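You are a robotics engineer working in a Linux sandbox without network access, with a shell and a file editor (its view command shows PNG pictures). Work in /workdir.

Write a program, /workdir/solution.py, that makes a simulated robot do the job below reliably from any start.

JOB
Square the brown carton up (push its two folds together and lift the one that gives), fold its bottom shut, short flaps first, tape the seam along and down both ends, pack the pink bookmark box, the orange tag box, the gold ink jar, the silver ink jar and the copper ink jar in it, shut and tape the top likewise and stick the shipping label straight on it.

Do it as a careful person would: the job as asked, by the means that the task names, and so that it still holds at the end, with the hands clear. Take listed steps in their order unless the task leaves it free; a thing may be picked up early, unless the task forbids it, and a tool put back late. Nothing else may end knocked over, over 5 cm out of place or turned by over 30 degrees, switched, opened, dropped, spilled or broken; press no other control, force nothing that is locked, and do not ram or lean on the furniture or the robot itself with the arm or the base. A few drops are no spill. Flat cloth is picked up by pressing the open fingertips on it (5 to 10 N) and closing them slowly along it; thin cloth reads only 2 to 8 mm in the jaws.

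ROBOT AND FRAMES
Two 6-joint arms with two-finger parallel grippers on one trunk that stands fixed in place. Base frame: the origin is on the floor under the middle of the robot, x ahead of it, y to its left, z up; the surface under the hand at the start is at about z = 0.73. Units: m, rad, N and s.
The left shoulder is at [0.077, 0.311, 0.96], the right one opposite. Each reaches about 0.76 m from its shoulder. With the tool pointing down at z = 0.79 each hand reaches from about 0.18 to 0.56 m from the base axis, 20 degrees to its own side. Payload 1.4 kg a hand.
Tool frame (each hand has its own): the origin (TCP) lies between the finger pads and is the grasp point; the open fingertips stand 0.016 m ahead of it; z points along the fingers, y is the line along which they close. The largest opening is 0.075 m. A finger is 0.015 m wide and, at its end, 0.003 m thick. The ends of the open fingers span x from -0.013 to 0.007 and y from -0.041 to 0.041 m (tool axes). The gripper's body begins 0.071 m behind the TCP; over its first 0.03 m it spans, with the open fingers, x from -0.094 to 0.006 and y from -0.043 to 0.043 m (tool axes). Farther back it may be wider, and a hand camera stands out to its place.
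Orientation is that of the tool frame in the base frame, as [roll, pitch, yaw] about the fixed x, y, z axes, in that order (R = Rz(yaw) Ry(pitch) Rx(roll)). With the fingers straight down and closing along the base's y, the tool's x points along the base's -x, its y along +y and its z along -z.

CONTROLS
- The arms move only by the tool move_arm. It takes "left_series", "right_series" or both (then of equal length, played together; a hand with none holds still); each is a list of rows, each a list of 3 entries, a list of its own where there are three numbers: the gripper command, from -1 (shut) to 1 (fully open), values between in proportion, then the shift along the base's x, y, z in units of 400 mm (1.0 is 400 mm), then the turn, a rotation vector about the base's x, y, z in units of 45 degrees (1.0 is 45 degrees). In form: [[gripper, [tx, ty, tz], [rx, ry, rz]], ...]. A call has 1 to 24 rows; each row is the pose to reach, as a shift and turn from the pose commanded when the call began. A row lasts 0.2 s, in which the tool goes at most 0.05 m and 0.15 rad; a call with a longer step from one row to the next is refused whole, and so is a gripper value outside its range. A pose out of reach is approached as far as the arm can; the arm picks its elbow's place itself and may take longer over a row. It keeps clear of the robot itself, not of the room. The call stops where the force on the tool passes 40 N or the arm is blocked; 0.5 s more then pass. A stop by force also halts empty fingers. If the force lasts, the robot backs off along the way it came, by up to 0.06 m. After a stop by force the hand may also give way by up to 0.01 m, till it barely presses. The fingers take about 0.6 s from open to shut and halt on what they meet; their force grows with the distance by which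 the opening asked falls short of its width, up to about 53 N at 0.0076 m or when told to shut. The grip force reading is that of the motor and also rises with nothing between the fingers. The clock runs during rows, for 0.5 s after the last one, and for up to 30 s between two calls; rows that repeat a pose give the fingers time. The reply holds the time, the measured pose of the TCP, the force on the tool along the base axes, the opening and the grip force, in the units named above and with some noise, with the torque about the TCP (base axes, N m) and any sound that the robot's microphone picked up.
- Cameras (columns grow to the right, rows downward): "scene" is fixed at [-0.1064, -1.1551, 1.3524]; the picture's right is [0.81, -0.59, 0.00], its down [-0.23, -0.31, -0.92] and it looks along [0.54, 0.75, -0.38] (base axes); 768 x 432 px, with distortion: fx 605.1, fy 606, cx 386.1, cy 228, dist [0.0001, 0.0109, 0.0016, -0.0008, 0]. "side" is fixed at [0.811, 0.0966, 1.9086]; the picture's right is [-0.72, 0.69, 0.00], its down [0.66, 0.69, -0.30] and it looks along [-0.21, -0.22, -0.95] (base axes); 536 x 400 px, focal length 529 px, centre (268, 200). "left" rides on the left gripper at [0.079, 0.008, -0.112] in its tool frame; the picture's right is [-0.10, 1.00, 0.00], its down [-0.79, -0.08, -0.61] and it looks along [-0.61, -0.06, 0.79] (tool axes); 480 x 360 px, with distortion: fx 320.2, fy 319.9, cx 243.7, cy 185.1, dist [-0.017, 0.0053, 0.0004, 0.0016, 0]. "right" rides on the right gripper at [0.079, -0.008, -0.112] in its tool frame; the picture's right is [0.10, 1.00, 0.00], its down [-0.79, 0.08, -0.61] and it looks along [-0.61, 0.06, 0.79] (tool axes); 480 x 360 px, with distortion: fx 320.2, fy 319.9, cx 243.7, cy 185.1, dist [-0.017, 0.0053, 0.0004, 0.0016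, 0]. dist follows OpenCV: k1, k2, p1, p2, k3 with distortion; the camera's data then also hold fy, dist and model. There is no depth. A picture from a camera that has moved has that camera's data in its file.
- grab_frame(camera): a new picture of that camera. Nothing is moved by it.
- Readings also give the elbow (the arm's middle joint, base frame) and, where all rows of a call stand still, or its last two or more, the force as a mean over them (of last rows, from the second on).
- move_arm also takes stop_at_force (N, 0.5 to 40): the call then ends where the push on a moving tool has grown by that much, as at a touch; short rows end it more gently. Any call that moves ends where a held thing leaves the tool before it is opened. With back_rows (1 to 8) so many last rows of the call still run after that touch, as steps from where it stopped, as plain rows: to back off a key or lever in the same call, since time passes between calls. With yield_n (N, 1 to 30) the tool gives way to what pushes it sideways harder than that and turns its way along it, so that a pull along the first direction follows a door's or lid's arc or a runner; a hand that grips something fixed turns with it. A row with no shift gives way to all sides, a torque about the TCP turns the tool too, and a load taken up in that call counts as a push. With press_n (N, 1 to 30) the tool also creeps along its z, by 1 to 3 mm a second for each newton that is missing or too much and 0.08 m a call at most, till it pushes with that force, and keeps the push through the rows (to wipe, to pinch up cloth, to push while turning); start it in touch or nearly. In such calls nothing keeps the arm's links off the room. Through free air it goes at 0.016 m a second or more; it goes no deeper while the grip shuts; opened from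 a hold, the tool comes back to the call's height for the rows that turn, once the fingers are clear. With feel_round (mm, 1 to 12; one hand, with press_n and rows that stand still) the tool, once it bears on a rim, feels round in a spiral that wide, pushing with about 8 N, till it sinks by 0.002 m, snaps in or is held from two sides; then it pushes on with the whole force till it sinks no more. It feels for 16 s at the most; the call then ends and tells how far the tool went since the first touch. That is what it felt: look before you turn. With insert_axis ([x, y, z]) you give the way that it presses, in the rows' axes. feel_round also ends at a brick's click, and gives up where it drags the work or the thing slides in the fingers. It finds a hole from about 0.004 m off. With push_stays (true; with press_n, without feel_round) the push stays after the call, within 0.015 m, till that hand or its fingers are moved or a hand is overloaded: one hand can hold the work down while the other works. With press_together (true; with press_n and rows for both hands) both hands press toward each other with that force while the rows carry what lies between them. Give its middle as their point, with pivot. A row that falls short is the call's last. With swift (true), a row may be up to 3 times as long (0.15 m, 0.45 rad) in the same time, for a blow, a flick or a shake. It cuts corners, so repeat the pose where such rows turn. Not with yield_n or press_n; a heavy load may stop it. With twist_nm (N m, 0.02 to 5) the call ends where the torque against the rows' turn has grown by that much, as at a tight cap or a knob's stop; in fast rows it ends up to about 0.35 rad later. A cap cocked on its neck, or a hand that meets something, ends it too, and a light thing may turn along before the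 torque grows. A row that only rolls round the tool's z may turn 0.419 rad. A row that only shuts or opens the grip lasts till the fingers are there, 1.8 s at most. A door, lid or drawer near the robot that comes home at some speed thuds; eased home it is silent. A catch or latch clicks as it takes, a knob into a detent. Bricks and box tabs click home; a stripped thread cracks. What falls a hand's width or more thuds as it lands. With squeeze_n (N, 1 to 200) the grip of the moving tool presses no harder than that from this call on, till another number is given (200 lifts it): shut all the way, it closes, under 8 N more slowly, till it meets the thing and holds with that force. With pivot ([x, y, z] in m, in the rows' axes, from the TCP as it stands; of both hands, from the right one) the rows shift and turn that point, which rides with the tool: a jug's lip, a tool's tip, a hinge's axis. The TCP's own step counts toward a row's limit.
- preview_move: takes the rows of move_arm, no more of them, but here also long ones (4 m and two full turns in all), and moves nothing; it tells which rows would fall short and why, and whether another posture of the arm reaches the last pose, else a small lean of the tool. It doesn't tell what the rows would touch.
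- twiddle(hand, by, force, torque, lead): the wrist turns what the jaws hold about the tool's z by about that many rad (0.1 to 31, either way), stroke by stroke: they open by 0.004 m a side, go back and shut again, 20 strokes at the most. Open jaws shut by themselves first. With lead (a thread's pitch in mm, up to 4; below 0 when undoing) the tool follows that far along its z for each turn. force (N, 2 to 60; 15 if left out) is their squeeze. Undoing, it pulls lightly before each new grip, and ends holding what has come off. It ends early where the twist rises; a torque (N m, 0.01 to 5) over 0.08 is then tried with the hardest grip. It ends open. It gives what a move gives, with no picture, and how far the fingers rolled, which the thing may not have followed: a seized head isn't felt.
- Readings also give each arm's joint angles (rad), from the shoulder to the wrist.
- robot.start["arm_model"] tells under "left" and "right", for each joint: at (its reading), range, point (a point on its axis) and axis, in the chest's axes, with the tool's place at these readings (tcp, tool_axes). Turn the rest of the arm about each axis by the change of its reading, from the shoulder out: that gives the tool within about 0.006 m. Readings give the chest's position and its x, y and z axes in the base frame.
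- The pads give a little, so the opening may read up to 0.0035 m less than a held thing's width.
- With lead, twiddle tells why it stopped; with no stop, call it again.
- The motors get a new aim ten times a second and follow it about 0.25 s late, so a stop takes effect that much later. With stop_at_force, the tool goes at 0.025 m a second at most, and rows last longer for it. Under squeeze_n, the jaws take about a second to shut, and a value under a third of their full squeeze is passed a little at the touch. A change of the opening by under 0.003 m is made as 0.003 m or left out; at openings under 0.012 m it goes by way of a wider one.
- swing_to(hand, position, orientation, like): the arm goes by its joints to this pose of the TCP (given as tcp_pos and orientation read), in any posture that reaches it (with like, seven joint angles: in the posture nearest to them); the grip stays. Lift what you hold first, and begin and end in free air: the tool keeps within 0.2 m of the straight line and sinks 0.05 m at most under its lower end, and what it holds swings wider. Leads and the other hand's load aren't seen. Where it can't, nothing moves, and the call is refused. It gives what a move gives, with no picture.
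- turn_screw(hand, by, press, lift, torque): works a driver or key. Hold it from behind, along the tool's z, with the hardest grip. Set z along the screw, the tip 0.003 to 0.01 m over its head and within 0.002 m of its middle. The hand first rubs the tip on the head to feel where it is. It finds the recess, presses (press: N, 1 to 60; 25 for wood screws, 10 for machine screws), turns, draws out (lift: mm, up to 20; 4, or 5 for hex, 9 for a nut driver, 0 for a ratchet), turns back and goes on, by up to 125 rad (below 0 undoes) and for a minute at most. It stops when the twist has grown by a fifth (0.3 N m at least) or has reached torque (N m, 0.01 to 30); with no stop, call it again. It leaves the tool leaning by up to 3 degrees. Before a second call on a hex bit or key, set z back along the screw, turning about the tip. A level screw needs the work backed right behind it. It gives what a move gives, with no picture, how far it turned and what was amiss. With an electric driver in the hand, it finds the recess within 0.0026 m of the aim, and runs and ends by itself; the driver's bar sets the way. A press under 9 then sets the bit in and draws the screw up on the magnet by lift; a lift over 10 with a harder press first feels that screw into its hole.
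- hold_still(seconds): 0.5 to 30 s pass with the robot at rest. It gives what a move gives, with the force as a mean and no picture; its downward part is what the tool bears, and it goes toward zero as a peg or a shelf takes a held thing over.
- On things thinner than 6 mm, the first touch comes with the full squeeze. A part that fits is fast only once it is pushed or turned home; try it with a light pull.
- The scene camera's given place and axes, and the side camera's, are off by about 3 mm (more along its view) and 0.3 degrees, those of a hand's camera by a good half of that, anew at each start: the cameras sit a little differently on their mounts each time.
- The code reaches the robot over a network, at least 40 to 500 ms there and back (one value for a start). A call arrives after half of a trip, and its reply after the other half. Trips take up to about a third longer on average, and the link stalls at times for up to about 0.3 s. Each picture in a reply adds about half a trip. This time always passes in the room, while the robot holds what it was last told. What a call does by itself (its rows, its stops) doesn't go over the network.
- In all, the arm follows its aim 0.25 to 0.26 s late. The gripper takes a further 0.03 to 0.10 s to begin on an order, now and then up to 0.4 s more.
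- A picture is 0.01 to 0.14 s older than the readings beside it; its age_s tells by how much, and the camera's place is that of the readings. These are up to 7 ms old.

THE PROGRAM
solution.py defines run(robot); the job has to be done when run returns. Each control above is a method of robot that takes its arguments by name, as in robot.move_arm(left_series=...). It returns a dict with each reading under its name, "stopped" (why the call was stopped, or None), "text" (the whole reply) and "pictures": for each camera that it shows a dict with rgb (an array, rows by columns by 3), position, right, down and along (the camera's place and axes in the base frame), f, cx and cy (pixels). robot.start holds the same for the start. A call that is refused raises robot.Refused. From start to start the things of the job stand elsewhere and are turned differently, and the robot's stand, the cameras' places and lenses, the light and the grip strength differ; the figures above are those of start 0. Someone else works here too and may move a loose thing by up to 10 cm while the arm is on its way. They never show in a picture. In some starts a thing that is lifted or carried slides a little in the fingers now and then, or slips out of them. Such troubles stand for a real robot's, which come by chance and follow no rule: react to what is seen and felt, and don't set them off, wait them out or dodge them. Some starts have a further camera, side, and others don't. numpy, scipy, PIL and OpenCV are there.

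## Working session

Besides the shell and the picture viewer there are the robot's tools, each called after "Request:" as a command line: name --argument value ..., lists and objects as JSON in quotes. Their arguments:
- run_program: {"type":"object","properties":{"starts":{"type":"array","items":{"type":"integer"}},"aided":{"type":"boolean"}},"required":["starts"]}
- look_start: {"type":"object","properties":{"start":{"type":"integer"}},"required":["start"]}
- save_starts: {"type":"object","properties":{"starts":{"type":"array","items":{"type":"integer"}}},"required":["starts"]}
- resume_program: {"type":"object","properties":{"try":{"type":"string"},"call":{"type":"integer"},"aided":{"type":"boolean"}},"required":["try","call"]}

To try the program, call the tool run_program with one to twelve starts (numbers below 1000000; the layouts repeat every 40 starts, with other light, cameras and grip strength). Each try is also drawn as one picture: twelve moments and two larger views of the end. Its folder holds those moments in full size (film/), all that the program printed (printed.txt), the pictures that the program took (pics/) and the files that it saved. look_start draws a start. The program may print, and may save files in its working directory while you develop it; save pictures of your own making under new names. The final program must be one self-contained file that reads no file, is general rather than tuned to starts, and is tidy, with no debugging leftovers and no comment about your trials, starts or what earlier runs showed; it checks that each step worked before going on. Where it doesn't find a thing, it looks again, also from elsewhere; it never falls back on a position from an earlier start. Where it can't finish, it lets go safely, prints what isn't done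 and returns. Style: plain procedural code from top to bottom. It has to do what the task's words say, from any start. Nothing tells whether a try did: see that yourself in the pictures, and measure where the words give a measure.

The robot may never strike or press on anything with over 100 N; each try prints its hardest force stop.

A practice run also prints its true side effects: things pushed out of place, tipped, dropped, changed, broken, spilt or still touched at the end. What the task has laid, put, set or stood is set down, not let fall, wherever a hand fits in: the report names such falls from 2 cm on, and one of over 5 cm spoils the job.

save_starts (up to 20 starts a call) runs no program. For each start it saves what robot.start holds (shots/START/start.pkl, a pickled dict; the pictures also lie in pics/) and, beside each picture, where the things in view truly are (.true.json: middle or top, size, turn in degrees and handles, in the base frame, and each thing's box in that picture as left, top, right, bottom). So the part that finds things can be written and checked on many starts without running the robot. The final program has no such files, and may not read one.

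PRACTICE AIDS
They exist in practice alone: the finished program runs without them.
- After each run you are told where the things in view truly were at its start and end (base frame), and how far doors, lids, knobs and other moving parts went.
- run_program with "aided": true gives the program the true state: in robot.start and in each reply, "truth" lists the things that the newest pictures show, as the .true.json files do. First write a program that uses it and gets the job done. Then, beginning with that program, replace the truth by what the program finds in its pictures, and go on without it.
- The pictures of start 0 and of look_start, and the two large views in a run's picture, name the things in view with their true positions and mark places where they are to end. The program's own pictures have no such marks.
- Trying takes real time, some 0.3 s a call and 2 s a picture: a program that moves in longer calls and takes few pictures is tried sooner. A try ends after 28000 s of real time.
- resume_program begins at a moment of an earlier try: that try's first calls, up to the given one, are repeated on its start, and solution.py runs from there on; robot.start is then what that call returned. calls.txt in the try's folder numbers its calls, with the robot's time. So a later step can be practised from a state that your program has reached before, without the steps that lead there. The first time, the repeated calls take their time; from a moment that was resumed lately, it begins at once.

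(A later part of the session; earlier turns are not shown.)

Request:
run_program --starts '[443,460,464,465,466,467,468,471,454,457,463,461]' --aided true

```text
start 443: the program ran to its end; ended at 1705 s after 912 calls; force stops 0; side effects: none; picture: runs/130_start443/film.png
truly, at the start (base frame, m): brown carton middle [0.407, -0.175, 0.732], turned -95.0 degrees; pink bookmark box middle [0.293, 0.115, 0.746], turned -91.0 degrees; brown carton inside top [0.363, -0.171, 0.808], turned -95.0 degrees; orange tag box middle [0.378, 0.114, 0.75], turned -91.0 degrees; gold ink jar middle [0.457, 0.177, 0.754], turned -91.0 degrees; silver ink jar middle [0.456, 0.113, 0.754], turned -91.0 degrees; copper ink jar middle [0.456, 0.049, 0.754], turned -91.0 degrees; shipping label middle [0.568, 0.048, 0.805], turned -95.0 degrees; brown carton left bottom flap middle [0.326, -0.132, 0.738], turned to 0.0 degrees (shut 90.0, open 0.0); brown carton front bottom flap middle [0.319, -0.167, 0.732], turned to 0.0 degrees (shut 90.0, open 0.0); brown carton left wall middle [0.41, -0.14, 0.738], turned to 2.0 degrees (shut 90.0, open 0.0); order tray middle [0.373, 0.114, 0.735], turned -91.0 degrees; brown carton back bottom flap middle [0.304, -0.316, 0.741], turned to 0.0 degrees (shut 90.0, open 0.0); brown carton back wall middle [0.393, -0.324, 0.741], turned to 178.0 degrees (shut 90.0, open 0.0); brown carton left top flap middle [0.495, -0.148, 0.738], turned to 0.0 degrees (shut 90.0, open 0.0); brown carton front top flap middle [0.495, -0.183, 0.732], turned to 0.0 degrees (shut 90.0, open 0.0)
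truly, at the end (base frame, m): brown carton middle [0.488, -0.144, 0.782], turned -48.0 degrees; pink bookmark box middle [0.472, -0.185, 0.749], turned 133.0 degrees; brown carton inside top [0.431, -0.195, 0.738], turned -48.0 degrees; orange tag box middle [0.436, -0.244, 0.753], turned -49.0 degrees; gold ink jar middle [0.501, -0.232, 0.781], turned 95.0 degrees; silver ink jar middle [0.466, -0.195, 0.781], turned 57.0 degrees; copper ink jar middle [0.453, -0.259, 0.789], turned -162.0 degrees; shipping label middle [0.453, -0.175, 0.835], turned -138.0 degrees; brown carton back top flap middle [0.404, -0.223, 0.833], turned to 90.0 degrees (shut 90.0, open 0.0); brown carton right top flap middle [0.481, -0.251, 0.829], turned to 89.9 degrees (shut 90.0, open 0.0); brown carton back wall middle [0.376, -0.248, 0.782], turned to 90.9 degrees (shut 90.0, open 0.0); red tape gun middle [0.386, -0.593, 0.759], turned 12.0 degrees; brown carton right wall middle [0.507, -0.279, 0.782], turned to 89.1 degrees (shut 90.0, open 0.0); orange t-shirt middle [0.601, 0.353, 0.766], its own corners (two of the hem, then the upper outer ends) [[0.605, 0.274, 0.735], [0.597, 0.346, 0.735], [0.699, 0.402, 0.735], [0.524, 0.298, 0.735]], the middle of its top edge [0.624, 0.437, 0.739], 21% lying open; brown carton front top flap middle [0.46, -0.169, 0.833], turned to 90.3 degrees (shut 90.0, open 0.0); shirt basket middle [0.61, 0.35, 0.772], turned 0.0 degrees
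truly, parts that move: brown carton left bottom flap turns from 90 (shut) to 0 (open) degrees: 0 at the start, -0.6 to 97.5 on the way, 89.7 at the end; brown carton front bottom flap turns from 90 (shut) to 0 (open) degrees: 0 at the start, 0 to 90.3 on the way, 90 at the end; brown carton left wall turns from 90 (shut) to 0 (open) degrees: 2 at the start, 2 to 135 on the way, 89.1 at the end; brown carton back bottom flap turns from 90 (shut) to 0 (open) degrees: 0 at the start, -2.2 to 90 on the way, 90 at the end; brown carton back wall turns from 90 (shut) to 0 (open) degrees: 178 at the start, 45 to 178 on the way, 90.9 at the end; brown carton left top flap turns from 90 (shut) to 0 (open) degrees: 0 at the start, -5.1 to 172 on the way, 92 at the end; brown carton front top flap turns from 90 (shut) to 0 (open) degrees: 0 at the start, 0 to 90.3 on the way, 90.3 at the end; brown carton right bottom flap turns from 90 (shut) to 0 (open) degrees: -0 at the start, -4.9 to 172 on the way, 89.7 at the end
While packing the orange tag box: the orange tag box was moved.
The carton is packed, taped and labelled.

start 460: the program ran to its end; ended at 1748 s after 851 calls; force stops 0; side effects: none; picture: runs/130_start460/film.png
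truly, at the start (base frame, m): pink bookmark box middle [0.341, 0.164, 0.746], turned -91.0 degrees; brown carton inside top [0.354, -0.075, 0.808], turned -102.0 degrees; orange tag box middle [0.426, 0.163, 0.75], turned -91.0 degrees; gold ink jar middle [0.505, 0.226, 0.754], turned -91.0 degrees; silver ink jar middle [0.504, 0.162, 0.754], turned -91.0 degrees; copper ink jar middle [0.503, 0.098, 0.754], turned -91.0 degrees; shipping label middle [0.6, 0.093, 0.805], turned -100.0 degrees; brown carton front bottom flap middle [0.311, -0.066, 0.732], turned to 0.0 degrees (shut 90.0, open 0.0); brown carton left bottom flap middle [0.322, -0.032, 0.738], turned to 0.0 degrees (shut 90.0, open 0.0); brown carton back bottom flap middle [0.279, -0.212, 0.741], turned to 0.0 degrees (shut 90.0, open 0.0); brown carton left wall middle [0.405, -0.05, 0.738], turned to 2.0 degrees (shut 90.0, open 0.0); brown carton back wall middle [0.365, -0.231, 0.741], turned to 178.0 degrees (shut 90.0, open 0.0); brown carton right bottom flap middle [0.275, -0.247, 0.734], turned to -0.0 degrees (shut 90.0, open 0.0); brown carton right wall middle [0.358, -0.266, 0.734], turned to 2.0 degrees (shut 90.0, open 0.0); brown carton front top flap middle [0.484, -0.104, 0.732], turned to 0.0 degrees (shut 90.0, open 0.0); brown carton left top flap middle [0.488, -0.069, 0.738], turned to 0.0 degrees (shut 90.0, open 0.0)
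truly, at the end (base frame, m): brown carton middle [0.493, -0.143, 0.782], turned -50.0 degrees; pink bookmark box middle [0.474, -0.188, 0.749], turned -50.0 degrees; orange tag box middle [0.431, -0.241, 0.753], turned -50.0 degrees; silver ink jar middle [0.472, -0.193, 0.781], turned 114.0 degrees; copper ink jar middle [0.455, -0.262, 0.789], turned 167.0 degrees; shipping label middle [0.458, -0.178, 0.835], turned -141.0 degrees; brown carton back top flap middle [0.407, -0.221, 0.833], turned to 89.9 degrees (shut 90.0, open 0.0); brown carton right top flap middle [0.481, -0.252, 0.829], turned to 89.8 degrees (shut 90.0, open 0.0); red tape gun middle [0.471, -0.479, 0.759], turned 9.0 degrees; brown carton back wall middle [0.378, -0.245, 0.782], turned to 92.4 degrees (shut 90.0, open 0.0); brown carton right wall middle [0.506, -0.28, 0.782], turned to 87.6 degrees (shut 90.0, open 0.0); brown carton front top flap middle [0.463, -0.167, 0.833], turned to 90.1 degrees (shut 90.0, open 0.0); order tray middle [0.421, 0.163, 0.735], turned -91.0 degrees; brown carton left top flap middle [0.389, -0.136, 0.827], turned to 93.0 degrees (shut 90.0, open 0.0); brown carton right bottom flap middle [0.481, -0.252, 0.735], turned to 89.7 degrees (shut 90.0, open 0.0); brown carton back bottom flap middle [0.407, -0.221, 0.732], turned to 90.0 degrees (shut 90.0, open 0.0)
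truly, parts that move: brown carton front bottom flap turns from 90 (shut) to 0 (open) degrees: 0 at the start, 0 to 90.3 on the way, 90 at the end; brown carton left bottom flap turns from 90 (shut) to 0 (open) degrees: 0 at the start, -0.4 to 96.2 on the way, 89.7 at the end; brown carton back bottom flap turns from 90 (shut) to 0 (open) degrees: 0 at the start, -16.7 to 90.3 on the way, 90 at the end; brown carton left wall turns from 90 (shut) to 0 (open) degrees: 2 at the start, 2 to 135 on the way, 87.6 at the end; brown carton back wall turns from 90 (shut) to 0 (open) degrees: 178 at the start, 45 to 178 on the way, 92.4 at the end; brown carton right bottom flap turns from 90 (shut) to 0 (open) degrees: -0 at the start, -5.2 to 172 on the way, 89.7 at the end; brown carton right wall turns from 90 (shut) to 0 (open) degrees: 2 at the start, 2 to 135 on the way, 87.6 at the end; brown carton front top flap turns from 90 (shut) to 0 (open) degrees: 0 at the start, 0 to 90.3 on the way, 90.1 at the end
The carton is packed, taped and labelled.

start 464: the program ran to its end; ended at 1919 s after 977 calls; force stops 0; side effects: none; picture: runs/130_start464/film.png
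truly, at the start (base frame, m): brown carton middle [0.5, -0.157, 0.732], turned -83.0 degrees; pink bookmark box middle [0.435, 0.105, 0.746], turned -90.0 degrees; brown carton inside top [0.456, -0.162, 0.808], turned -83.0 degrees; orange tag box middle [0.52, 0.105, 0.75], turned -90.0 degrees; gold ink jar middle [0.598, 0.169, 0.754], turned -90.0 degrees; silver ink jar middle [0.598, 0.105, 0.754], turned -90.0 degrees; copper ink jar middle [0.598, 0.041, 0.754], turned -90.0 degrees; shipping label middle [0.747, 0.03, 0.805], turned -69.0 degrees; brown carton left bottom flap middle [0.411, -0.133, 0.738], turned to 0.0 degrees (shut 90.0, open 0.0); brown carton front bottom flap middle [0.412, -0.168, 0.732], turned to 0.0 degrees (shut 90.0, open 0.0); brown carton left wall middle [0.495, -0.122, 0.738], turned to 2.0 degrees (shut 90.0, open 0.0); brown carton back bottom flap middle [0.431, -0.317, 0.741], turned to 0.0 degrees (shut 90.0, open 0.0); brown carton back wall middle [0.519, -0.305, 0.741], turned to 178.0 degrees (shut 90.0, open 0.0); brown carton right bottom flap middle [0.439, -0.351, 0.734], turned to -0.0 degrees (shut 90.0, open 0.0); brown carton left top flap middle [0.58, -0.111, 0.738], turned to 0.0 degrees (shut 90.0, open 0.0); brown carton front top flap middle [0.588, -0.145, 0.732], turned to 0.0 degrees (shut 90.0, open 0.0)
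truly, at the end (base frame, m): brown carton middle [0.497, -0.141, 0.782], turned -47.0 degrees; pink bookmark box middle [0.481, -0.18, 0.749], turned 131.0 degrees; brown carton inside top [0.44, -0.193, 0.738], turned -47.0 degrees; orange tag box middle [0.443, -0.239, 0.753], turned -49.0 degrees; gold ink jar middle [0.508, -0.226, 0.781], turned -174.0 degrees; silver ink jar middle [0.478, -0.189, 0.781], turned -165.0 degrees; shipping label middle [0.459, -0.171, 0.835], turned -137.0 degrees; brown carton back top flap middle [0.413, -0.221, 0.833], turned to 90.0 degrees (shut 90.0, open 0.0); brown carton right top flap middle [0.49, -0.249, 0.829], turned to 89.9 degrees (shut 90.0, open 0.0); brown carton back wall middle [0.385, -0.247, 0.782], turned to 91.0 degrees (shut 90.0, open 0.0); brown carton right wall middle [0.517, -0.277, 0.782], turned to 89.0 degrees (shut 90.0, open 0.0); brown carton front top flap middle [0.468, -0.167, 0.833], turned to 90.3 degrees (shut 90.0, open 0.0); brown carton left top flap middle [0.391, -0.14, 0.827], turned to 93.1 degrees (shut 90.0, open 0.0); brown carton back bottom flap middle [0.413, -0.221, 0.732], turned to 90.0 degrees (shut 90.0, open 0.0); red tape gun middle [0.533, -0.582, 0.759], turned 8.0 degrees; brown carton right bottom flap middle [0.49, -0.249, 0.735], turned to 89.7 degrees (shut 90.0, open 0.0)
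truly, parts that move: brown carton left bottom flap turns from 90 (shut) to 0 (open) degrees: 0 at the start, -3.8 to 100.5 on the way, 89.7 at the end; brown carton front bottom flap turns from 90 (shut) to 0 (open) degrees: 0 at the start, 0 to 90.3 on the way, 90 at the end; brown carton left wall turns from 90 (shut) to 0 (open) degrees: 2 at the start, 2 to 135 on the way, 89 at the end; brown carton back bottom flap turns from 90 (shut) to 0 (open) degrees: 0 at the start, -4.1 to 90.3 on the way, 90 at the end; brown carton back wall turns from 90 (shut) to 0 (open) degrees: 178 at the start, 45 to 178 on the way, 91 at the end; brown carton right bottom flap turns from 90 (shut) to 0 (open) degrees: -0 at the start, -4.1 to 172 on the way, 89.7 at the end; brown carton left top flap turns from 90 (shut) to 0 (open) degrees: 0 at the start, -3 to 172 on the way, 93.1 at the end; brown carton front top flap turns from 90 (shut) to 0 (open) degrees: 0 at the start, 0 to 90.3 on the way, 90.3 at the end
While packing the orange tag box: the orange tag box was moved.
The carton is packed, taped and labelled.

start 465: the program ran to its end; ended at 1719 s after 876 calls; force stops 0; side effects: none; picture: runs/130_start465/film.png
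truly, at the start (base frame, m): pink bookmark box middle [0.385, 0.161, 0.746], turned -98.0 degrees; brown carton inside top [0.402, -0.132, 0.808], turned -101.0 degrees; orange tag box middle [0.469, 0.149, 0.75], turned -98.0 degrees; gold ink jar middle [0.556, 0.202, 0.754], turned -98.0 degrees; silver ink jar middle [0.546, 0.138, 0.754], turned -98.0 degrees; copper ink jar middle [0.537, 0.075, 0.754], turned -98.0 degrees; shipping label middle [0.674, 0.084, 0.805], turned -84.0 degrees; brown carton front bottom flap middle [0.359, -0.124, 0.732], turned to 0.0 degrees (shut 90.0, open 0.0); brown carton left bottom flap middle [0.369, -0.09, 0.738], turned to 0.0 degrees (shut 90.0, open 0.0); brown carton back bottom flap middle [0.331, -0.271, 0.741], turned to 0.0 degrees (shut 90.0, open 0.0); brown carton left wall middle [0.452, -0.105, 0.738], turned to 2.0 degrees (shut 90.0, open 0.0); brown carton back wall middle [0.419, -0.287, 0.741], turned to 178.0 degrees (shut 90.0, open 0.0); brown carton right bottom flap middle [0.329, -0.306, 0.734], turned to -0.0 degrees (shut 90.0, open 0.0); brown carton right wall middle [0.412, -0.322, 0.734], turned to 2.0 degrees (shut 90.0, open 0.0); brown carton front top flap middle [0.533, -0.156, 0.732], turned to 0.0 degrees (shut 90.0, open 0.0); brown carton left top flap middle [0.536, -0.121, 0.738], turned to 0.0 degrees (shut 90.0, open 0.0)
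truly, at the end (base frame, m): pink bookmark box middle [0.488, -0.194, 0.749], turned -44.0 degrees; orange tag box middle [0.457, -0.258, 0.753], turned -44.0 degrees; gold ink jar middle [0.526, -0.24, 0.781], turned 93.0 degrees; silver ink jar middle [0.485, -0.201, 0.781], turned 127.0 degrees; copper ink jar middle [0.475, -0.27, 0.789], turned -180.0 degrees; shipping label middle [0.47, -0.185, 0.835], turned -134.0 degrees; brown carton back top flap middle [0.42, -0.231, 0.833], turned to 90.0 degrees (shut 90.0, open 0.0); brown carton back wall middle [0.394, -0.258, 0.782], turned to 87.9 degrees (shut 90.0, open 0.0); brown carton right top flap middle [0.503, -0.254, 0.829], turned to 89.9 degrees (shut 90.0, open 0.0); red tape gun middle [0.527, -0.493, 0.759], turned 24.0 degrees; brown carton right wall middle [0.53, -0.282, 0.782], turned to 92.1 degrees (shut 90.0, open 0.0); brown carton front top flap middle [0.478, -0.178, 0.833], turned to 90.2 degrees (shut 90.0, open 0.0); brown carton left top flap middle [0.394, -0.155, 0.827], turned to 93.9 degrees (shut 90.0, open 0.0); brown carton back bottom flap middle [0.42, -0.231, 0.732], turned to 90.0 degrees (shut 90.0, open 0.0); order tray middle [0.464, 0.15, 0.735], turned -98.0 degrees; brown carton left wall middle [0.368, -0.128, 0.782], turned to 92.1 degrees (shut 90.0, open 0.0)
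truly, parts that move: brown carton front bottom flap turns from 90 (shut) to 0 (open) degrees: 0 at the start, 0 to 90.3 on the way, 90 at the end; brown carton left bottom flap turns from 90 (shut) to 0 (open) degrees: 0 at the start, 0 to 108.4 on the way, 89.7 at the end; brown carton back bottom flap turns from 90 (shut) to 0 (open) degrees: 0 at the start, -5.1 to 90.3 on the way, 90 at the end; brown carton left wall turns from 90 (shut) to 0 (open) degrees: 2 at the start, 2 to 135 on the way, 92.1 at the end; brown carton back wall turns from 90 (shut) to 0 (open) degrees: 178 at the start, 45 to 178 on the way, 87.9 at the end; brown carton right bottom flap turns from 90 (shut) to 0 (open) degrees: -0 at the start, -5.1 to 172 on the way, 89.7 at the end; brown carton right wall turns from 90 (shut) to 0 (open) degrees: 2 at the start, 2 to 135 on the way, 92.1 at the end; brown carton front top flap turns from 90 (shut) to 0 (open) degrees: 0 at the start, 0 to 90.3 on the way, 90.2 at the end
The carton is packed, taped and labelled.

start 466: the program ran to its end; ended at 2273 s after 1178 calls; force stops 0; side effects: none; picture: runs/130_start466/film.png
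truly, at the start (base frame, m): brown carton middle [0.417, -0.093, 0.732], turned 5.0 degrees; pink bookmark box middle [0.34, 0.206, 0.746], turned -92.0 degrees; brown carton inside top [0.421, -0.137, 0.808], turned 5.0 degrees; orange tag box middle [0.425, 0.203, 0.75], turned -92.0 degrees; gold ink jar middle [0.505, 0.264, 0.754], turned -92.0 degrees; silver ink jar middle [0.502, 0.2, 0.754], turned -92.0 degrees; copper ink jar middle [0.5, 0.136, 0.754], turned -92.0 degrees; shipping label middle [0.637, 0.126, 0.805], turned -70.0 degrees; brown carton left wall middle [0.382, -0.096, 0.738], turned to 2.0 degrees (shut 90.0, open 0.0); brown carton left top flap middle [0.375, -0.011, 0.738], turned to 0.0 degrees (shut 90.0, open 0.0); brown carton left bottom flap middle [0.389, -0.18, 0.738], turned to 0.0 degrees (shut 90.0, open 0.0); brown carton front top flap middle [0.409, -0.004, 0.732], turned to 0.0 degrees (shut 90.0, open 0.0); brown carton front bottom flap middle [0.425, -0.181, 0.732], turned to 0.0 degrees (shut 90.0, open 0.0); brown carton back wall middle [0.566, -0.08, 0.741], turned to 178.0 degrees (shut 90.0, open 0.0); brown carton back top flap middle [0.559, 0.009, 0.741], turned to 0.0 degrees (shut 90.0, open 0.0); brown carton back bottom flap middle [0.574, -0.168, 0.741], turned to 0.0 degrees (shut 90.0, open 0.0)
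truly, at the end (base frame, m): brown carton middle [0.488, -0.15, 0.782], turned -45.0 degrees; pink bookmark box middle [0.469, -0.193, 0.749], turned -44.0 degrees; orange tag box middle [0.441, -0.256, 0.753], turned 134.0 degrees; gold ink jar middle [0.508, -0.238, 0.781], turned 100.0 degrees; silver ink jar middle [0.472, -0.202, 0.781], turned 102.0 degrees; copper ink jar middle [0.457, -0.268, 0.789], turned 155.0 degrees; shipping label middle [0.454, -0.186, 0.835], turned -135.0 degrees; brown carton back top flap middle [0.406, -0.231, 0.833], turned to 90.0 degrees (shut 90.0, open 0.0); red tape gun middle [0.468, -0.472, 0.759], turned 0.0 degrees; brown carton right top flap middle [0.486, -0.256, 0.829], turned to 89.9 degrees (shut 90.0, open 0.0); brown carton back wall middle [0.379, -0.258, 0.782], turned to 90.2 degrees (shut 90.0, open 0.0); brown carton right wall middle [0.512, -0.284, 0.782], turned to 89.8 degrees (shut 90.0, open 0.0); order tray middle [0.42, 0.203, 0.735], turned -92.0 degrees; brown carton front top flap middle [0.461, -0.177, 0.833], turned to 90.2 degrees (shut 90.0, open 0.0); brown carton left top flap middle [0.382, -0.151, 0.828], turned to 92.2 degrees (shut 90.0, open 0.0); brown carton back bottom flap middle [0.406, -0.231, 0.732], turned to 90.0 degrees (shut 90.0, open 0.0)
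truly, parts that move: brown carton left wall turns from 90 (shut) to 0 (open) degrees: 2 at the start, 2 to 135 on the way, 89.8 at the end; brown carton left top flap turns from 90 (shut) to 0 (open) degrees: 0 at the start, -0.8 to 172 on the way, 92.2 at the end; brown carton left bottom flap turns from 90 (shut) to 0 (open) degrees: 0 at the start, -0.3 to 107.4 on the way, 89.7 at the end; brown carton front top flap turns from 90 (shut) to 0 (open) degrees: 0 at the start, -2.5 to 90.3 on the way, 90.2 at the end; brown carton front bottom flap turns from 90 (shut) to 0 (open) degrees: 0 at the start, 0 to 90.3 on the way, 90 at the end; brown carton back wall turns from 90 (shut) to 0 (open) degrees: 178 at the start, 45 to 178 on the way, 90.2 at the end; brown carton back top flap turns from 90 (shut) to 0 (open) degrees: 0 at the start, -3.4 to 90.3 on the way, 90 at the end; brown carton back bottom flap turns from 90 (shut) to 0 (open) degrees: 0 at the start, -1.9 to 90.3 on the way, 90 at the end
While shutting and taping the bottom: the first long flap has jammed.
While shutting and taping the bottom: the tape gun has left the carton.
While shutting and taping the bottom: the tape gun has left the carton.
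The carton is packed, taped and labelled.

start 467: the program ran to its end; ended at 2075 s after 990 calls; force stops 0; side effects: none; picture: runs/130_start467/film.png
truly, at the start (base frame, m): brown carton middle [0.406, -0.134, 0.732], turned -90.0 degrees; pink bookmark box middle [0.38, 0.106, 0.746], turned -89.0 degrees; brown carton inside top [0.362, -0.134, 0.808], turned -90.0 degrees; orange tag box middle [0.465, 0.107, 0.75], turned -89.0 degrees; gold ink jar middle [0.542, 0.172, 0.754], turned -89.0 degrees; silver ink jar middle [0.543, 0.108, 0.754], turned -89.0 degrees; copper ink jar middle [0.544, 0.044, 0.754], turned -89.0 degrees; shipping label middle [0.678, 0.043, 0.805], turned -90.0 degrees; brown carton left wall middle [0.406, -0.098, 0.738], turned to 2.0 degrees (shut 90.0, open 0.0); brown carton left bottom flap middle [0.321, -0.099, 0.738], turned to 0.0 degrees (shut 90.0, open 0.0); brown carton front bottom flap middle [0.318, -0.134, 0.732], turned to 0.0 degrees (shut 90.0, open 0.0); brown carton back wall middle [0.407, -0.284, 0.741], turned to 178.0 degrees (shut 90.0, open 0.0); brown carton left top flap middle [0.491, -0.098, 0.738], turned to 0.0 degrees (shut 90.0, open 0.0); brown carton back bottom flap middle [0.318, -0.284, 0.741], turned to 0.0 degrees (shut 90.0, open 0.0); brown carton front top flap middle [0.495, -0.133, 0.732], turned to 0.0 degrees (shut 90.0, open 0.0); brown carton right wall middle [0.407, -0.319, 0.734], turned to 2.0 degrees (shut 90.0, open 0.0)
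truly, at the end (base frame, m): shipping label middle [0.478, -0.179, 0.835], turned -140.0 degrees; brown carton back top flap middle [0.423, -0.226, 0.833], turned to 90.0 degrees (shut 90.0, open 0.0); brown carton right top flap middle [0.499, -0.257, 0.829], turned to 89.8 degrees (shut 90.0, open 0.0); brown carton back wall middle [0.394, -0.251, 0.782], turned to 91.0 degrees (shut 90.0, open 0.0); brown carton right wall middle [0.524, -0.286, 0.782], turned to 89.0 degrees (shut 90.0, open 0.0); brown carton front top flap middle [0.481, -0.175, 0.833], turned to 90.1 degrees (shut 90.0, open 0.0); brown carton left top flap middle [0.405, -0.144, 0.827], turned to 92.9 degrees (shut 90.0, open 0.0); red tape gun middle [0.538, -0.567, 0.759], turned 5.0 degrees; brown carton back bottom flap middle [0.423, -0.226, 0.732], turned to 90.0 degrees (shut 90.0, open 0.0); order tray middle [0.46, 0.107, 0.735], turned -89.0 degrees; brown carton left wall middle [0.38, -0.115, 0.782], turned to 89.0 degrees (shut 90.0, open 0.0); orange t-shirt middle [0.701, 0.353, 0.766], its own corners (two of the hem, then the upper outer ends) [[0.705, 0.274, 0.735], [0.697, 0.346, 0.735], [0.799, 0.402, 0.735], [0.624, 0.298, 0.735]], the middle of its top edge [0.724, 0.437, 0.739], 21% lying open; shirt basket middle [0.71, 0.35, 0.772], turned 0.0 degrees
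truly, parts that move: brown carton left wall turns from 90 (shut) to 0 (open) degrees: 2 at the start, 2 to 135 on the way, 89 at the end; brown carton left bottom flap turns from 90 (shut) to 0 (open) degrees: 0 at the start, 0 to 95.9 on the way, 89.7 at the end; brown carton front bottom flap turns from 90 (shut) to 0 (open) degrees: 0 at the start, -0.7 to 90.3 on the way, 90 at the end; brown carton back wall turns from 90 (shut) to 0 (open) degrees: 178 at the start, 45 to 178 on the way, 91 at the end; brown carton left top flap turns from 90 (shut) to 0 (open) degrees: 0 at the start, -1.2 to 172 on the way, 92.9 at the end; brown carton back bottom flap turns from 90 (shut) to 0 (open) degrees: 0 at the start, -3.1 to 90.3 on the way, 90 at the end; brown carton front top flap turns from 90 (shut) to 0 (open) degrees: 0 at the start, -2 to 90.3 on the way, 90.1 at the end; brown carton right wall turns from 90 (shut) to 0 (open) degrees: 2 at the start, 2 to 135 on the way, 89 at the end
While packing the orange tag box: the orange tag box was moved.
While shutting and taping the top: a flap is still up.
While shutting and taping the top: the right arm was stopped on its way.
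While putting the tape gun back: the right arm was stopped on its way.
The carton is packed, taped and labelled.

start 468: the program ran to its end; ended at 3139 s after 1004 calls; force stops 0; side effects: none; picture: runs/130_start468/film.png
truly, at the start (base frame, m): pink bookmark box middle [0.286, 0.007, 0.746], turned -90.0 degrees; brown carton inside top [0.336, -0.251, 0.808], turned -86.0 degrees; orange tag box middle [0.371, 0.007, 0.75], turned -90.0 degrees; gold ink jar middle [0.449, 0.071, 0.754], turned -90.0 degrees; silver ink jar middle [0.449, 0.007, 0.754], turned -90.0 degrees; copper ink jar middle [0.449, -0.057, 0.754], turned -90.0 degrees; shipping label middle [0.56, -0.053, 0.805], turned -98.0 degrees; brown carton left bottom flap middle [0.293, -0.219, 0.738], turned to 0.0 degrees (shut 90.0, open 0.0); brown carton front bottom flap middle [0.292, -0.255, 0.732], turned to 0.0 degrees (shut 90.0, open 0.0); brown carton left wall middle [0.378, -0.213, 0.738], turned to 2.0 degrees (shut 90.0, open 0.0); brown carton back bottom flap middle [0.303, -0.404, 0.741], turned to 0.0 degrees (shut 90.0, open 0.0); brown carton back wall middle [0.391, -0.398, 0.741], turned to 178.0 degrees (shut 90.0, open 0.0); brown carton right bottom flap middle [0.309, -0.439, 0.734], turned to -0.0 degrees (shut 90.0, open 0.0); brown carton left top flap middle [0.463, -0.207, 0.738], turned to 0.0 degrees (shut 90.0, open 0.0); brown carton front top flap middle [0.469, -0.242, 0.732], turned to 0.0 degrees (shut 90.0, open 0.0); brown carton right wall middle [0.394, -0.433, 0.734], turned to 2.0 degrees (shut 90.0, open 0.0)
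truly, at the end (base frame, m): brown carton middle [0.508, -0.211, 0.782], turned -63.0 degrees; shipping label middle [0.56, -0.053, 0.805], turned -98.0 degrees; brown carton right top flap middle [0.473, -0.315, 0.829], turned to 90.0 degrees (shut 90.0, open 0.0); brown carton back top flap middle [0.408, -0.269, 0.833], turned to 90.0 degrees (shut 90.0, open 0.0); brown carton back wall middle [0.374, -0.287, 0.782], turned to 92.6 degrees (shut 90.0, open 0.0); brown carton right wall middle [0.492, -0.349, 0.782], turned to 87.4 degrees (shut 90.0, open 0.0); brown carton front top flap middle [0.474, -0.229, 0.833], turned to 90.3 degrees (shut 90.0, open 0.0); brown carton left top flap middle [0.409, -0.183, 0.828], turned to 91.6 degrees (shut 90.0, open 0.0); brown carton back bottom flap middle [0.408, -0.269, 0.732], turned to 90.0 degrees (shut 90.0, open 0.0); orange t-shirt middle [0.601, 0.253, 0.766], its own corners (two of the hem, then the upper outer ends) [[0.605, 0.174, 0.735], [0.597, 0.246, 0.735], [0.699, 0.302, 0.735], [0.524, 0.198, 0.735]], the middle of its top edge [0.624, 0.337, 0.739], 21% lying open; shirt basket middle [0.61, 0.25, 0.772], turned 0.0 degrees; red tape gun middle [0.524, -0.777, 0.779], turned 37.0 degrees; order tray middle [0.366, 0.007, 0.735], turned -90.0 degrees
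truly, parts that move: brown carton left bottom flap turns from 90 (shut) to 0 (open) degrees: 0 at the start, -1.1 to 97.8 on the way, 89.7 at the end; brown carton front bottom flap turns from 90 (shut) to 0 (open) degrees: 0 at the start, -0.6 to 90.3 on the way, 90 at the end; brown carton left wall turns from 90 (shut) to 0 (open) degrees: 2 at the start, 2 to 135 on the way, 87.4 at the end; brown carton back bottom flap turns from 90 (shut) to 0 (open) degrees: 0 at the start, -3.6 to 90.2 on the way, 90 at the end; brown carton back wall turns from 90 (shut) to 0 (open) degrees: 178 at the start, 45 to 178 on the way, 92.6 at the end; brown carton right bottom flap turns from 90 (shut) to 0 (open) degrees: -0 at the start, -2.7 to 172 on the way, 89.7 at the end; brown carton left top flap turns from 90 (shut) to 0 (open) degrees: 0 at the start, -2.6 to 172 on the way, 91.6 at the end; brown carton front top flap turns from 90 (shut) to 0 (open) degrees: 0 at the start, -0.6 to 90.3 on the way, 90.3 at the end
While shutting and taping the top: the right arm was stopped on its way.
While shutting and taping the top: the tape gun is not to be found.
While shutting and taping the top: the tape gun is not to be found.
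While shutting and taping the top: the tape gun is not to be found.
While shutting and taping the top: the tape gun is not to be found.
While shutting and taping the top: the tape gun is not to be found.
Not done: shutting and taping the top; taking the label; laying the label on; pressing the label on; putting the tape gun back.

start 471: the program ran to its end; ended at 1167 s after 515 calls; force stops 0; side effects: carton back bottom is still touched; picture: runs/130_start471/film.png
truly, at the start (base frame, m): brown carton middle [0.518, -0.175, 0.732], turned -83.0 degrees; pink bookmark box middle [0.485, 0.105, 0.746], turned -90.0 degrees; brown carton inside top [0.474, -0.181, 0.808], turned -83.0 degrees; orange tag box middle [0.57, 0.105, 0.75], turned -90.0 degrees; gold ink jar middle [0.648, 0.169, 0.754], turned -90.0 degrees; silver ink jar middle [0.648, 0.105, 0.754], turned -90.0 degrees; copper ink jar middle [0.648, 0.041, 0.754], turned -90.0 degrees; shipping label middle [0.753, 0.05, 0.805], turned -109.0 degrees; brown carton left bottom flap middle [0.429, -0.151, 0.738], turned to 0.0 degrees (shut 90.0, open 0.0); brown carton front bottom flap middle [0.43, -0.186, 0.732], turned to 0.0 degrees (shut 90.0, open 0.0); brown carton left wall middle [0.514, -0.14, 0.738], turned to 2.0 degrees (shut 90.0, open 0.0); brown carton back bottom flap middle [0.449, -0.335, 0.741], turned to 0.0 degrees (shut 90.0, open 0.0); brown carton right bottom flap middle [0.457, -0.369, 0.734], turned to -0.0 degrees (shut 90.0, open 0.0); brown carton back wall middle [0.537, -0.324, 0.741], turned to 178.0 degrees (shut 90.0, open 0.0); brown carton left top flap middle [0.598, -0.13, 0.738], turned to 0.0 degrees (shut 90.0, open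 0.0); brown carton front top flap middle [0.606, -0.164, 0.732], turned to 0.0 degrees (shut 90.0, open 0.0)
truly, at the end (base frame, m): brown carton middle [0.35, -0.235, 0.851], turned 90.0 degrees; pink bookmark box middle [0.485, 0.105, 0.746], turned -90.0 degrees; brown carton inside top [0.261, -0.235, 0.844], turned 90.0 degrees; orange tag box middle [0.57, 0.105, 0.75], turned -90.0 degrees; gold ink jar middle [0.648, 0.169, 0.754], turned -90.0 degrees; silver ink jar middle [0.648, 0.105, 0.754], turned -90.0 degrees; copper ink jar middle [0.648, 0.041, 0.754], turned -90.0 degrees; shipping label middle [0.753, 0.05, 0.805], turned -109.0 degrees; brown carton left bottom flap middle [0.254, -0.313, 0.852], turned to 77.9 degrees (shut 90.0, open 0.0); brown carton left wall middle [0.286, -0.35, 0.808], turned to 92.2 degrees (shut 90.0, open 0.0); brown carton front bottom flap middle [0.289, -0.235, 0.913], turned to 23.4 degrees (shut 90.0, open 0.0); brown carton left top flap middle [0.335, -0.35, 0.738], turned to 0.0 degrees (shut 90.0, open 0.0); red tape gun middle [0.443, -0.584, 0.759], turned 46.0 degrees; brown carton front top flap middle [0.401, -0.235, 0.778], turned to -0.8 degrees (shut 90.0, open 0.0); brown carton back bottom flap middle [0.174, -0.241, 0.838], turned to 1.6 degrees (shut 90.0, open 0.0); brown carton right bottom flap middle [0.262, -0.164, 0.846], turned to 92.2 degrees (shut 90.0, open 0.0)
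truly, parts that move: brown carton left bottom flap turns from 90 (shut) to 0 (open) degrees: 0 at the start, -3.8 to 109.7 on the way, 77.9 at the end; brown carton front bottom flap turns from 90 (shut) to 0 (open) degrees: 0 at the start, 0 to 53.5 on the way, 23.4 at the end; brown carton left wall turns from 90 (shut) to 0 (open) degrees: 2 at the start, 2 to 135 on the way, 92.2 at the end; brown carton back bottom flap turns from 90 (shut) to 0 (open) degrees: 0 at the start, -2 to 3 on the way, 1.6 at the end; brown carton right bottom flap turns from 90 (shut) to 0 (open) degrees: -0 at the start, -4.1 to 172 on the way, 92.2 at the end; brown carton back wall turns from 90 (shut) to 0 (open) degrees: 178 at the start, 45 to 178 on the way, 87.8 at the end; brown carton left top flap turns from 90 (shut) to 0 (open) degrees: 0 at the start, 0 to 0.3 on the way, 0 at the end; brown carton front top flap turns from 90 (shut) to 0 (open) degrees: 0 at the start, -1.8 to 1.6 on the way, -0.8 at the end
While finding the things: the silver ink jar is not to be found.
While shutting and taping the bottom: the carton is not as it should be.
While shutting and taping the bottom: the carton is not as it should be.
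While shutting and taping the bottom: the carton is not as it should be.
While shutting and taping the bottom: the carton is not as it should be.
While shutting and taping the bottom: the carton is not as it should be.
While shutting and taping the bottom: the carton is not as it should be.
Not done: shutting and taping the bottom; turning the carton over; packing the pink bookmark box; packing the orange tag box; packing the gold ink jar; packing the silver ink jar; packing the copper ink jar; shutting and taping the top; taking the label; laying the label on; pressing the label on; putting the tape gun back.

start 454: the program ran to its end; ended at 1783 s after 960 calls; force stops 0; side effects: none; picture: runs/130_start454/film.png
truly, at the start (base frame, m): brown carton middle [0.469, -0.074, 0.732], turned -90.0 degrees; pink bookmark box middle [0.387, 0.193, 0.746], turned -88.0 degrees; brown carton inside top [0.424, -0.074, 0.808], turned -90.0 degrees; orange tag box middle [0.471, 0.197, 0.75], turned -88.0 degrees; gold ink jar middle [0.547, 0.264, 0.754], turned -88.0 degrees; silver ink jar middle [0.549, 0.2, 0.754], turned -88.0 degrees; copper ink jar middle [0.552, 0.136, 0.754], turned -88.0 degrees; shipping label middle [0.665, 0.121, 0.805], turned -66.0 degrees; brown carton left bottom flap middle [0.384, -0.039, 0.738], turned to 0.0 degrees (shut 90.0, open 0.0); brown carton front bottom flap middle [0.38, -0.075, 0.732], turned to 0.0 degrees (shut 90.0, open 0.0); order tray middle [0.466, 0.197, 0.735], turned -88.0 degrees; brown carton back bottom flap middle [0.381, -0.225, 0.741], turned to 0.0 degrees (shut 90.0, open 0.0); brown carton left wall middle [0.469, -0.039, 0.738], turned to 2.0 degrees (shut 90.0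, open 0.0); brown carton right bottom flap middle [0.385, -0.26, 0.734], turned to -0.0 degrees (shut 90.0, open 0.0); brown carton back wall middle [0.47, -0.224, 0.741], turned to 178.0 degrees (shut 90.0, open 0.0); brown carton right wall middle [0.47, -0.259, 0.734], turned to 2.0 degrees (shut 90.0, open 0.0)
truly, at the end (base frame, m): brown carton middle [0.506, -0.152, 0.782], turned -48.0 degrees; shipping label middle [0.467, -0.179, 0.835], turned -138.0 degrees; brown carton back top flap middle [0.419, -0.228, 0.833], turned to 90.0 degrees (shut 90.0, open 0.0); brown carton right top flap middle [0.498, -0.257, 0.829], turned to 89.9 degrees (shut 90.0, open 0.0); brown carton back wall middle [0.39, -0.254, 0.782], turned to 89.4 degrees (shut 90.0, open 0.0); brown carton right wall middle [0.523, -0.286, 0.782], turned to 90.6 degrees (shut 90.0, open 0.0); red tape gun middle [0.536, -0.441, 0.759], turned 10.0 degrees; order tray middle [0.466, 0.197, 0.735], turned -88.0 degrees; brown carton front top flap middle [0.477, -0.178, 0.833], turned to 90.2 degrees (shut 90.0, open 0.0); brown carton left top flap middle [0.398, -0.149, 0.827], turned to 92.5 degrees (shut 90.0, open 0.0); brown carton back bottom flap middle [0.419, -0.228, 0.732], turned to 90.0 degrees (shut 90.0, open 0.0); brown carton left wall middle [0.373, -0.12, 0.782], turned to 90.6 degrees (shut 90.0, open 0.0); orange t-shirt middle [0.701, 0.453, 0.766], its own corners (two of the hem, then the upper outer ends) [[0.705, 0.374, 0.735], [0.697, 0.446, 0.735], [0.799, 0.502, 0.735], [0.624, 0.398, 0.735]], the middle of its top edge [0.724, 0.537, 0.739], 21% lying open; shirt basket middle [0.71, 0.45, 0.772], turned 0.0 degrees
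truly, parts that move: brown carton left bottom flap turns from 90 (shut) to 0 (open) degrees: 0 at the start, -0.3 to 105.6 on the way, 89.7 at the end; brown carton front bottom flap turns from 90 (shut) to 0 (open) degrees: 0 at the start, 0 to 90.3 on the way, 90 at the end; brown carton back bottom flap turns from 90 (shut) to 0 (open) degrees: 0 at the start, -5.1 to 90.3 on the way, 90 at the end; brown carton left wall turns from 90 (shut) to 0 (open) degrees: 2 at the start, 2 to 135 on the way, 90.6 at the end; brown carton right bottom flap turns from 90 (shut) to 0 (open) degrees: -0 at the start, -4.6 to 172 on the way, 89.7 at the end; brown carton back wall turns from 90 (shut) to 0 (open) degrees: 178 at the start, 45 to 178 on the way, 89.4 at the end; brown carton right wall turns from 90 (shut) to 0 (open) degrees: 2 at the start, 2 to 135 on the way, 90.6 at the end; brown carton left top flap turns from 90 (shut) to 0 (open) degrees: 0 at the start, -4.7 to 172 on the way, 92.5 at the end
While packing the copper ink jar: the copper ink jar slipped from the fingers.
While packing the copper ink jar: the copper ink jar was moved.
The carton is packed, taped and labelled.

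start 457: the program ran to its end; ended at 1507 s after 809 calls; force stops 0; side effects: none; picture: runs/130_start457/film.png
truly, at the start (base frame, m): pink bookmark box middle [0.278, 0.007, 0.746], turned -90.0 degrees; brown carton inside top [0.307, -0.238, 0.808], turned -99.0 degrees; orange tag box middle [0.363, 0.006, 0.75], turned -90.0 degrees; gold ink jar middle [0.441, 0.07, 0.754], turned -90.0 degrees; silver ink jar middle [0.441, 0.006, 0.754], turned -90.0 degrees; copper ink jar middle [0.441, -0.058, 0.754], turned -90.0 degrees; shipping label middle [0.586, -0.064, 0.805], turned -92.0 degrees; brown carton back wall middle [0.326, -0.394, 0.741], turned to 178.0 degrees (shut 90.0, open 0.0); brown carton back top flap middle [0.414, -0.408, 0.741], turned to 0.0 degrees (shut 90.0, open 0.0); brown carton left wall middle [0.356, -0.211, 0.738], turned to 2.0 degrees (shut 90.0, open 0.0); brown carton front top flap middle [0.438, -0.26, 0.732], turned to 0.0 degrees (shut 90.0, open 0.0); brown carton right wall middle [0.321, -0.428, 0.734], turned to 2.0 degrees (shut 90.0, open 0.0); brown carton left top flap middle [0.44, -0.225, 0.738], turned to 0.0 degrees (shut 90.0, open 0.0); brown carton back bottom flap middle [0.239, -0.379, 0.741], turned to 0.0 degrees (shut 90.0, open 0.0); brown carton right top flap middle [0.404, -0.442, 0.734], turned to -0.0 degrees (shut 90.0, open 0.0); brown carton front bottom flap middle [0.263, -0.231, 0.732], turned to 0.0 degrees (shut 90.0, open 0.0)
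truly, at the end (base frame, m): brown carton middle [0.496, -0.209, 0.782], turned -54.0 degrees; pink bookmark box middle [0.468, -0.245, 0.749], turned 127.0 degrees; brown carton inside top [0.434, -0.254, 0.738], turned -54.0 degrees; orange tag box middle [0.429, -0.302, 0.753], turned 125.0 degrees; gold ink jar middle [0.499, -0.298, 0.781], turned 164.0 degrees; silver ink jar middle [0.47, -0.256, 0.781], turned -144.0 degrees; shipping label middle [0.453, -0.238, 0.835], turned -145.0 degrees; brown carton back top flap middle [0.402, -0.277, 0.833], turned to 89.7 degrees (shut 90.0, open 0.0); brown carton right top flap middle [0.477, -0.313, 0.829], turned to 89.9 degrees (shut 90.0, open 0.0); brown carton back wall middle [0.371, -0.299, 0.782], turned to 90.2 degrees (shut 90.0, open 0.0); brown carton right wall middle [0.499, -0.344, 0.782], turned to 89.8 degrees (shut 90.0, open 0.0); brown carton front top flap middle [0.465, -0.231, 0.833], turned to 90.2 degrees (shut 90.0, open 0.0); brown carton left top flap middle [0.391, -0.194, 0.828], turned to 92.4 degrees (shut 90.0, open 0.0); brown carton back bottom flap middle [0.402, -0.277, 0.732], turned to 90.0 degrees (shut 90.0, open 0.0); red tape gun middle [0.418, -0.635, 0.759], turned 24.0 degrees; orange t-shirt middle [0.601, 0.253, 0.766], its own corners (two of the hem, then the upper outer ends) [[0.605, 0.174, 0.735], [0.597, 0.246, 0.735], [0.699, 0.302, 0.735], [0.524, 0.198, 0.735]], the middle of its top edge [0.624, 0.337, 0.739], 21% lying open
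truly, parts that move: brown carton back wall turns from 90 (shut) to 0 (open) degrees: 178 at the start, 45 to 178 on the way, 90.2 at the end; brown carton back top flap turns from 90 (shut) to 0 (open) degrees: 0 at the start, -1.4 to 90 on the way, 89.7 at the end; brown carton left wall turns from 90 (shut) to 0 (open) degrees: 2 at the start, 2 to 135 on the way, 89.8 at the end; brown carton front top flap turns from 90 (shut) to 0 (open) degrees: 0 at the start, 0 to 90.3 on the way, 90.2 at the end; brown carton right wall turns from 90 (shut) to 0 (open) degrees: 2 at the start, 2 to 135 on the way, 89.8 at the end; brown carton left top flap turns from 90 (shut) to 0 (open) degrees: 0 at the start, -4.6 to 172 on the way, 92.4 at the end; brown carton back bottom flap turns from 90 (shut) to 0 (open) degrees: 0 at the start, -1.7 to 90.1 on the way, 90 at the end; brown carton right top flap turns from 90 (shut) to 0 (open) degrees: -0 at the start, -1.1 to 97.1 on the way, 89.9 at the end
The carton is packed, taped and labelled.

start 463: the program ran to its end; ended at 1957 s after 974 calls; force stops 0; side effects: none; picture: runs/130_start463/film.png
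truly, at the start (base frame, m): brown carton middle [0.373, -0.184, 0.732], turned -91.0 degrees; pink bookmark box middle [0.278, 0.048, 0.746], turned -91.0 degrees; brown carton inside top [0.328, -0.183, 0.808], turned -91.0 degrees; orange tag box middle [0.363, 0.047, 0.75], turned -91.0 degrees; gold ink jar middle [0.442, 0.109, 0.754], turned -91.0 degrees; silver ink jar middle [0.441, 0.045, 0.754], turned -91.0 degrees; copper ink jar middle [0.439, -0.019, 0.754], turned -91.0 degrees; shipping label middle [0.557, -0.015, 0.805], turned -83.0 degrees; brown carton back wall middle [0.37, -0.333, 0.741], turned to 178.0 degrees (shut 90.0, open 0.0); brown carton back bottom flap middle [0.281, -0.332, 0.741], turned to 0.0 degrees (shut 90.0, open 0.0); brown carton left wall middle [0.373, -0.148, 0.738], turned to 2.0 degrees (shut 90.0, open 0.0); brown carton front bottom flap middle [0.284, -0.182, 0.732], turned to 0.0 degrees (shut 90.0, open 0.0); brown carton left bottom flap middle [0.288, -0.147, 0.738], turned to 0.0 degrees (shut 90.0, open 0.0); brown carton right wall middle [0.369, -0.369, 0.734], turned to 2.0 degrees (shut 90.0, open 0.0); order tray middle [0.358, 0.047, 0.735], turned -91.0 degrees; brown carton back top flap middle [0.459, -0.335, 0.741], turned to 0.0 degrees (shut 90.0, open 0.0)
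truly, at the end (base frame, m): brown carton middle [0.452, -0.157, 0.782], turned -39.0 degrees; pink bookmark box middle [0.438, -0.204, 0.749], turned 141.0 degrees; brown carton inside top [0.404, -0.217, 0.738], turned -39.0 degrees; orange tag box middle [0.414, -0.263, 0.753], turned 139.0 degrees; gold ink jar middle [0.478, -0.242, 0.781], turned 178.0 degrees; shipping label middle [0.424, -0.194, 0.835], turned -129.0 degrees; brown carton back top flap middle [0.381, -0.248, 0.833], turned to 90.0 degrees (shut 90.0, open 0.0); brown carton right top flap middle [0.462, -0.264, 0.829], turned to 89.9 degrees (shut 90.0, open 0.0); brown carton back wall middle [0.357, -0.278, 0.782], turned to 90.6 degrees (shut 90.0, open 0.0); brown carton right wall middle [0.492, -0.288, 0.782], turned to 89.4 degrees (shut 90.0, open 0.0); brown carton front top flap middle [0.428, -0.187, 0.833], turned to 90.2 degrees (shut 90.0, open 0.0); brown carton left top flap middle [0.347, -0.171, 0.828], turned to 92.5 degrees (shut 90.0, open 0.0); red tape gun middle [0.396, -0.648, 0.759], turned 16.0 degrees; brown carton back bottom flap middle [0.381, -0.248, 0.732], turned to 90.0 degrees (shut 90.0, open 0.0); orange t-shirt middle [0.601, 0.303, 0.766], its own corners (two of the hem, then the upper outer ends) [[0.605, 0.224, 0.735], [0.597, 0.296, 0.735], [0.699, 0.352, 0.735], [0.524, 0.248, 0.735]], the middle of its top edge [0.624, 0.387, 0.739], 21% lying open; shirt basket middle [0.61, 0.3, 0.772], turned 0.0 degrees
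truly, parts that move: brown carton back wall turns from 90 (shut) to 0 (open) degrees: 178 at the start, 45 to 178 on the way, 90.6 at the end; brown carton back bottom flap turns from 90 (shut) to 0 (open) degrees: 0 at the start, -3.7 to 90.3 on the way, 90 at the end; brown carton left wall turns from 90 (shut) to 0 (open) degrees: 2 at the start, 2 to 135 on the way, 89.4 at the end; brown carton front bottom flap turns from 90 (shut) to 0 (open) degrees: 0 at the start, -1.9 to 90.3 on the way, 90 at the end; brown carton left bottom flap turns from 90 (shut) to 0 (open) degrees: 0 at the start, -1.9 to 100.2 on the way, 89.7 at the end; brown carton right wall turns from 90 (shut) to 0 (open) degrees: 2 at the start, 2 to 135 on the way, 89.4 at the end; brown carton back top flap turns from 90 (shut) to 0 (open) degrees: 0 at the start, -2.6 to 90.3 on the way, 90 at the end; brown carton front top flap turns from 90 (shut) to 0 (open) degrees: 0 at the start, 0 to 90.3 on the way, 90.2 at the end
While shutting and taping the top: the tape tore.
The carton is packed, taped and labelled.

start 461: the program ran to its end; ended at 1910 s after 923 calls; force stops 0; side effects: none; picture: runs/130_start461/film.png
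truly, at the start (base frame, m): brown carton middle [0.479, -0.189, 0.732], turned -91.0 degrees; pink bookmark box middle [0.395, 0.085, 0.746], turned -83.0 degrees; brown carton inside top [0.434, -0.188, 0.808], turned -91.0 degrees; orange tag box middle [0.48, 0.094, 0.75], turned -83.0 degrees; gold ink jar middle [0.55, 0.167, 0.754], turned -83.0 degrees; silver ink jar middle [0.557, 0.103, 0.754], turned -83.0 degrees; copper ink jar middle [0.564, 0.04, 0.754], turned -83.0 degrees; shipping label middle [0.669, 0.047, 0.805], turned -97.0 degrees; brown carton left bottom flap middle [0.395, -0.152, 0.738], turned to 0.0 degrees (shut 90.0, open 0.0); brown carton front bottom flap middle [0.39, -0.187, 0.732], turned to 0.0 degrees (shut 90.0, open 0.0); brown carton left wall middle [0.48, -0.154, 0.738], turned to 2.0 degrees (shut 90.0, open 0.0); brown carton back bottom flap middle [0.387, -0.337, 0.741], turned to 0.0 degrees (shut 90.0, open 0.0); brown carton left top flap middle [0.565, -0.155, 0.738], turned to 0.0 degrees (shut 90.0, open 0.0); brown carton back wall middle [0.476, -0.339, 0.741], turned to 178.0 degrees (shut 90.0, open 0.0); brown carton front top flap middle [0.568, -0.191, 0.732], turned to 0.0 degrees (shut 90.0, open 0.0); brown carton right bottom flap middle [0.39, -0.372, 0.734], turned to -0.0 degrees (shut 90.0, open 0.0)
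truly, at the end (base frame, m): brown carton middle [0.506, -0.153, 0.782], turned -48.0 degrees; orange tag box middle [0.453, -0.251, 0.753], turned 132.0 degrees; copper ink jar middle [0.47, -0.266, 0.789], turned 167.0 degrees; shipping label middle [0.471, -0.185, 0.835], turned -138.0 degrees; brown carton back top flap middle [0.423, -0.233, 0.833], turned to 89.9 degrees (shut 90.0, open 0.0); brown carton back wall middle [0.394, -0.259, 0.782], turned to 92.0 degrees (shut 90.0, open 0.0); brown carton right top flap middle [0.498, -0.262, 0.829], turned to 89.8 degrees (shut 90.0, open 0.0); brown carton right wall middle [0.524, -0.289, 0.782], turned to 88.0 degrees (shut 90.0, open 0.0); brown carton front top flap middle [0.477, -0.178, 0.833], turned to 90.2 degrees (shut 90.0, open 0.0); brown carton left top flap middle [0.402, -0.15, 0.828], turned to 92.3 degrees (shut 90.0, open 0.0); red tape gun middle [0.532, -0.569, 0.759], turned 3.0 degrees; brown carton back bottom flap middle [0.423, -0.233, 0.732], turned to 90.0 degrees (shut 90.0, open 0.0); brown carton right bottom flap middle [0.498, -0.262, 0.735], turned to 89.7 degrees (shut 90.0, open 0.0); brown carton left wall middle [0.376, -0.122, 0.782], turned to 88.0 degrees (shut 90.0, open 0.0); brown carton left bottom flap middle [0.402, -0.15, 0.735], turned to 89.7 degrees (shut 90.0, open 0.0); order tray middle [0.475, 0.094, 0.735], turned -83.0 degrees
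truly, parts that move: brown carton left bottom flap turns from 90 (shut) to 0 (open) degrees: 0 at the start, -1.8 to 99 on the way, 89.7 at the end; brown carton front bottom flap turns from 90 (shut) to 0 (open) degrees: 0 at the start, -0.4 to 90.3 on the way, 90.1 at the end; brown carton left wall turns from 90 (shut) to 0 (open) degrees: 2 at the start, 2 to 135 on the way, 88 at the end; brown carton back bottom flap turns from 90 (shut) to 0 (open) degrees: 0 at the start, -5.5 to 90.3 on the way, 90 at the end; brown carton left top flap turns from 90 (shut) to 0 (open) degrees: 0 at the start, -1.6 to 172 on the way, 92.3 at the end; brown carton back wall turns from 90 (shut) to 0 (open) degrees: 178 at the start, 45 to 178 on the way, 92 at the end; brown carton front top flap turns from 90 (shut) to 0 (open) degrees: 0 at the start, 0 to 90.3 on the way, 90.2 at the end; brown carton right bottom flap turns from 90 (shut) to 0 (open) degrees: -0 at the start, -3.6 to 172 on the way, 89.7 at the end
While packing the copper ink jar: the copper ink jar was moved.
The carton is packed, taped and labelled.
```

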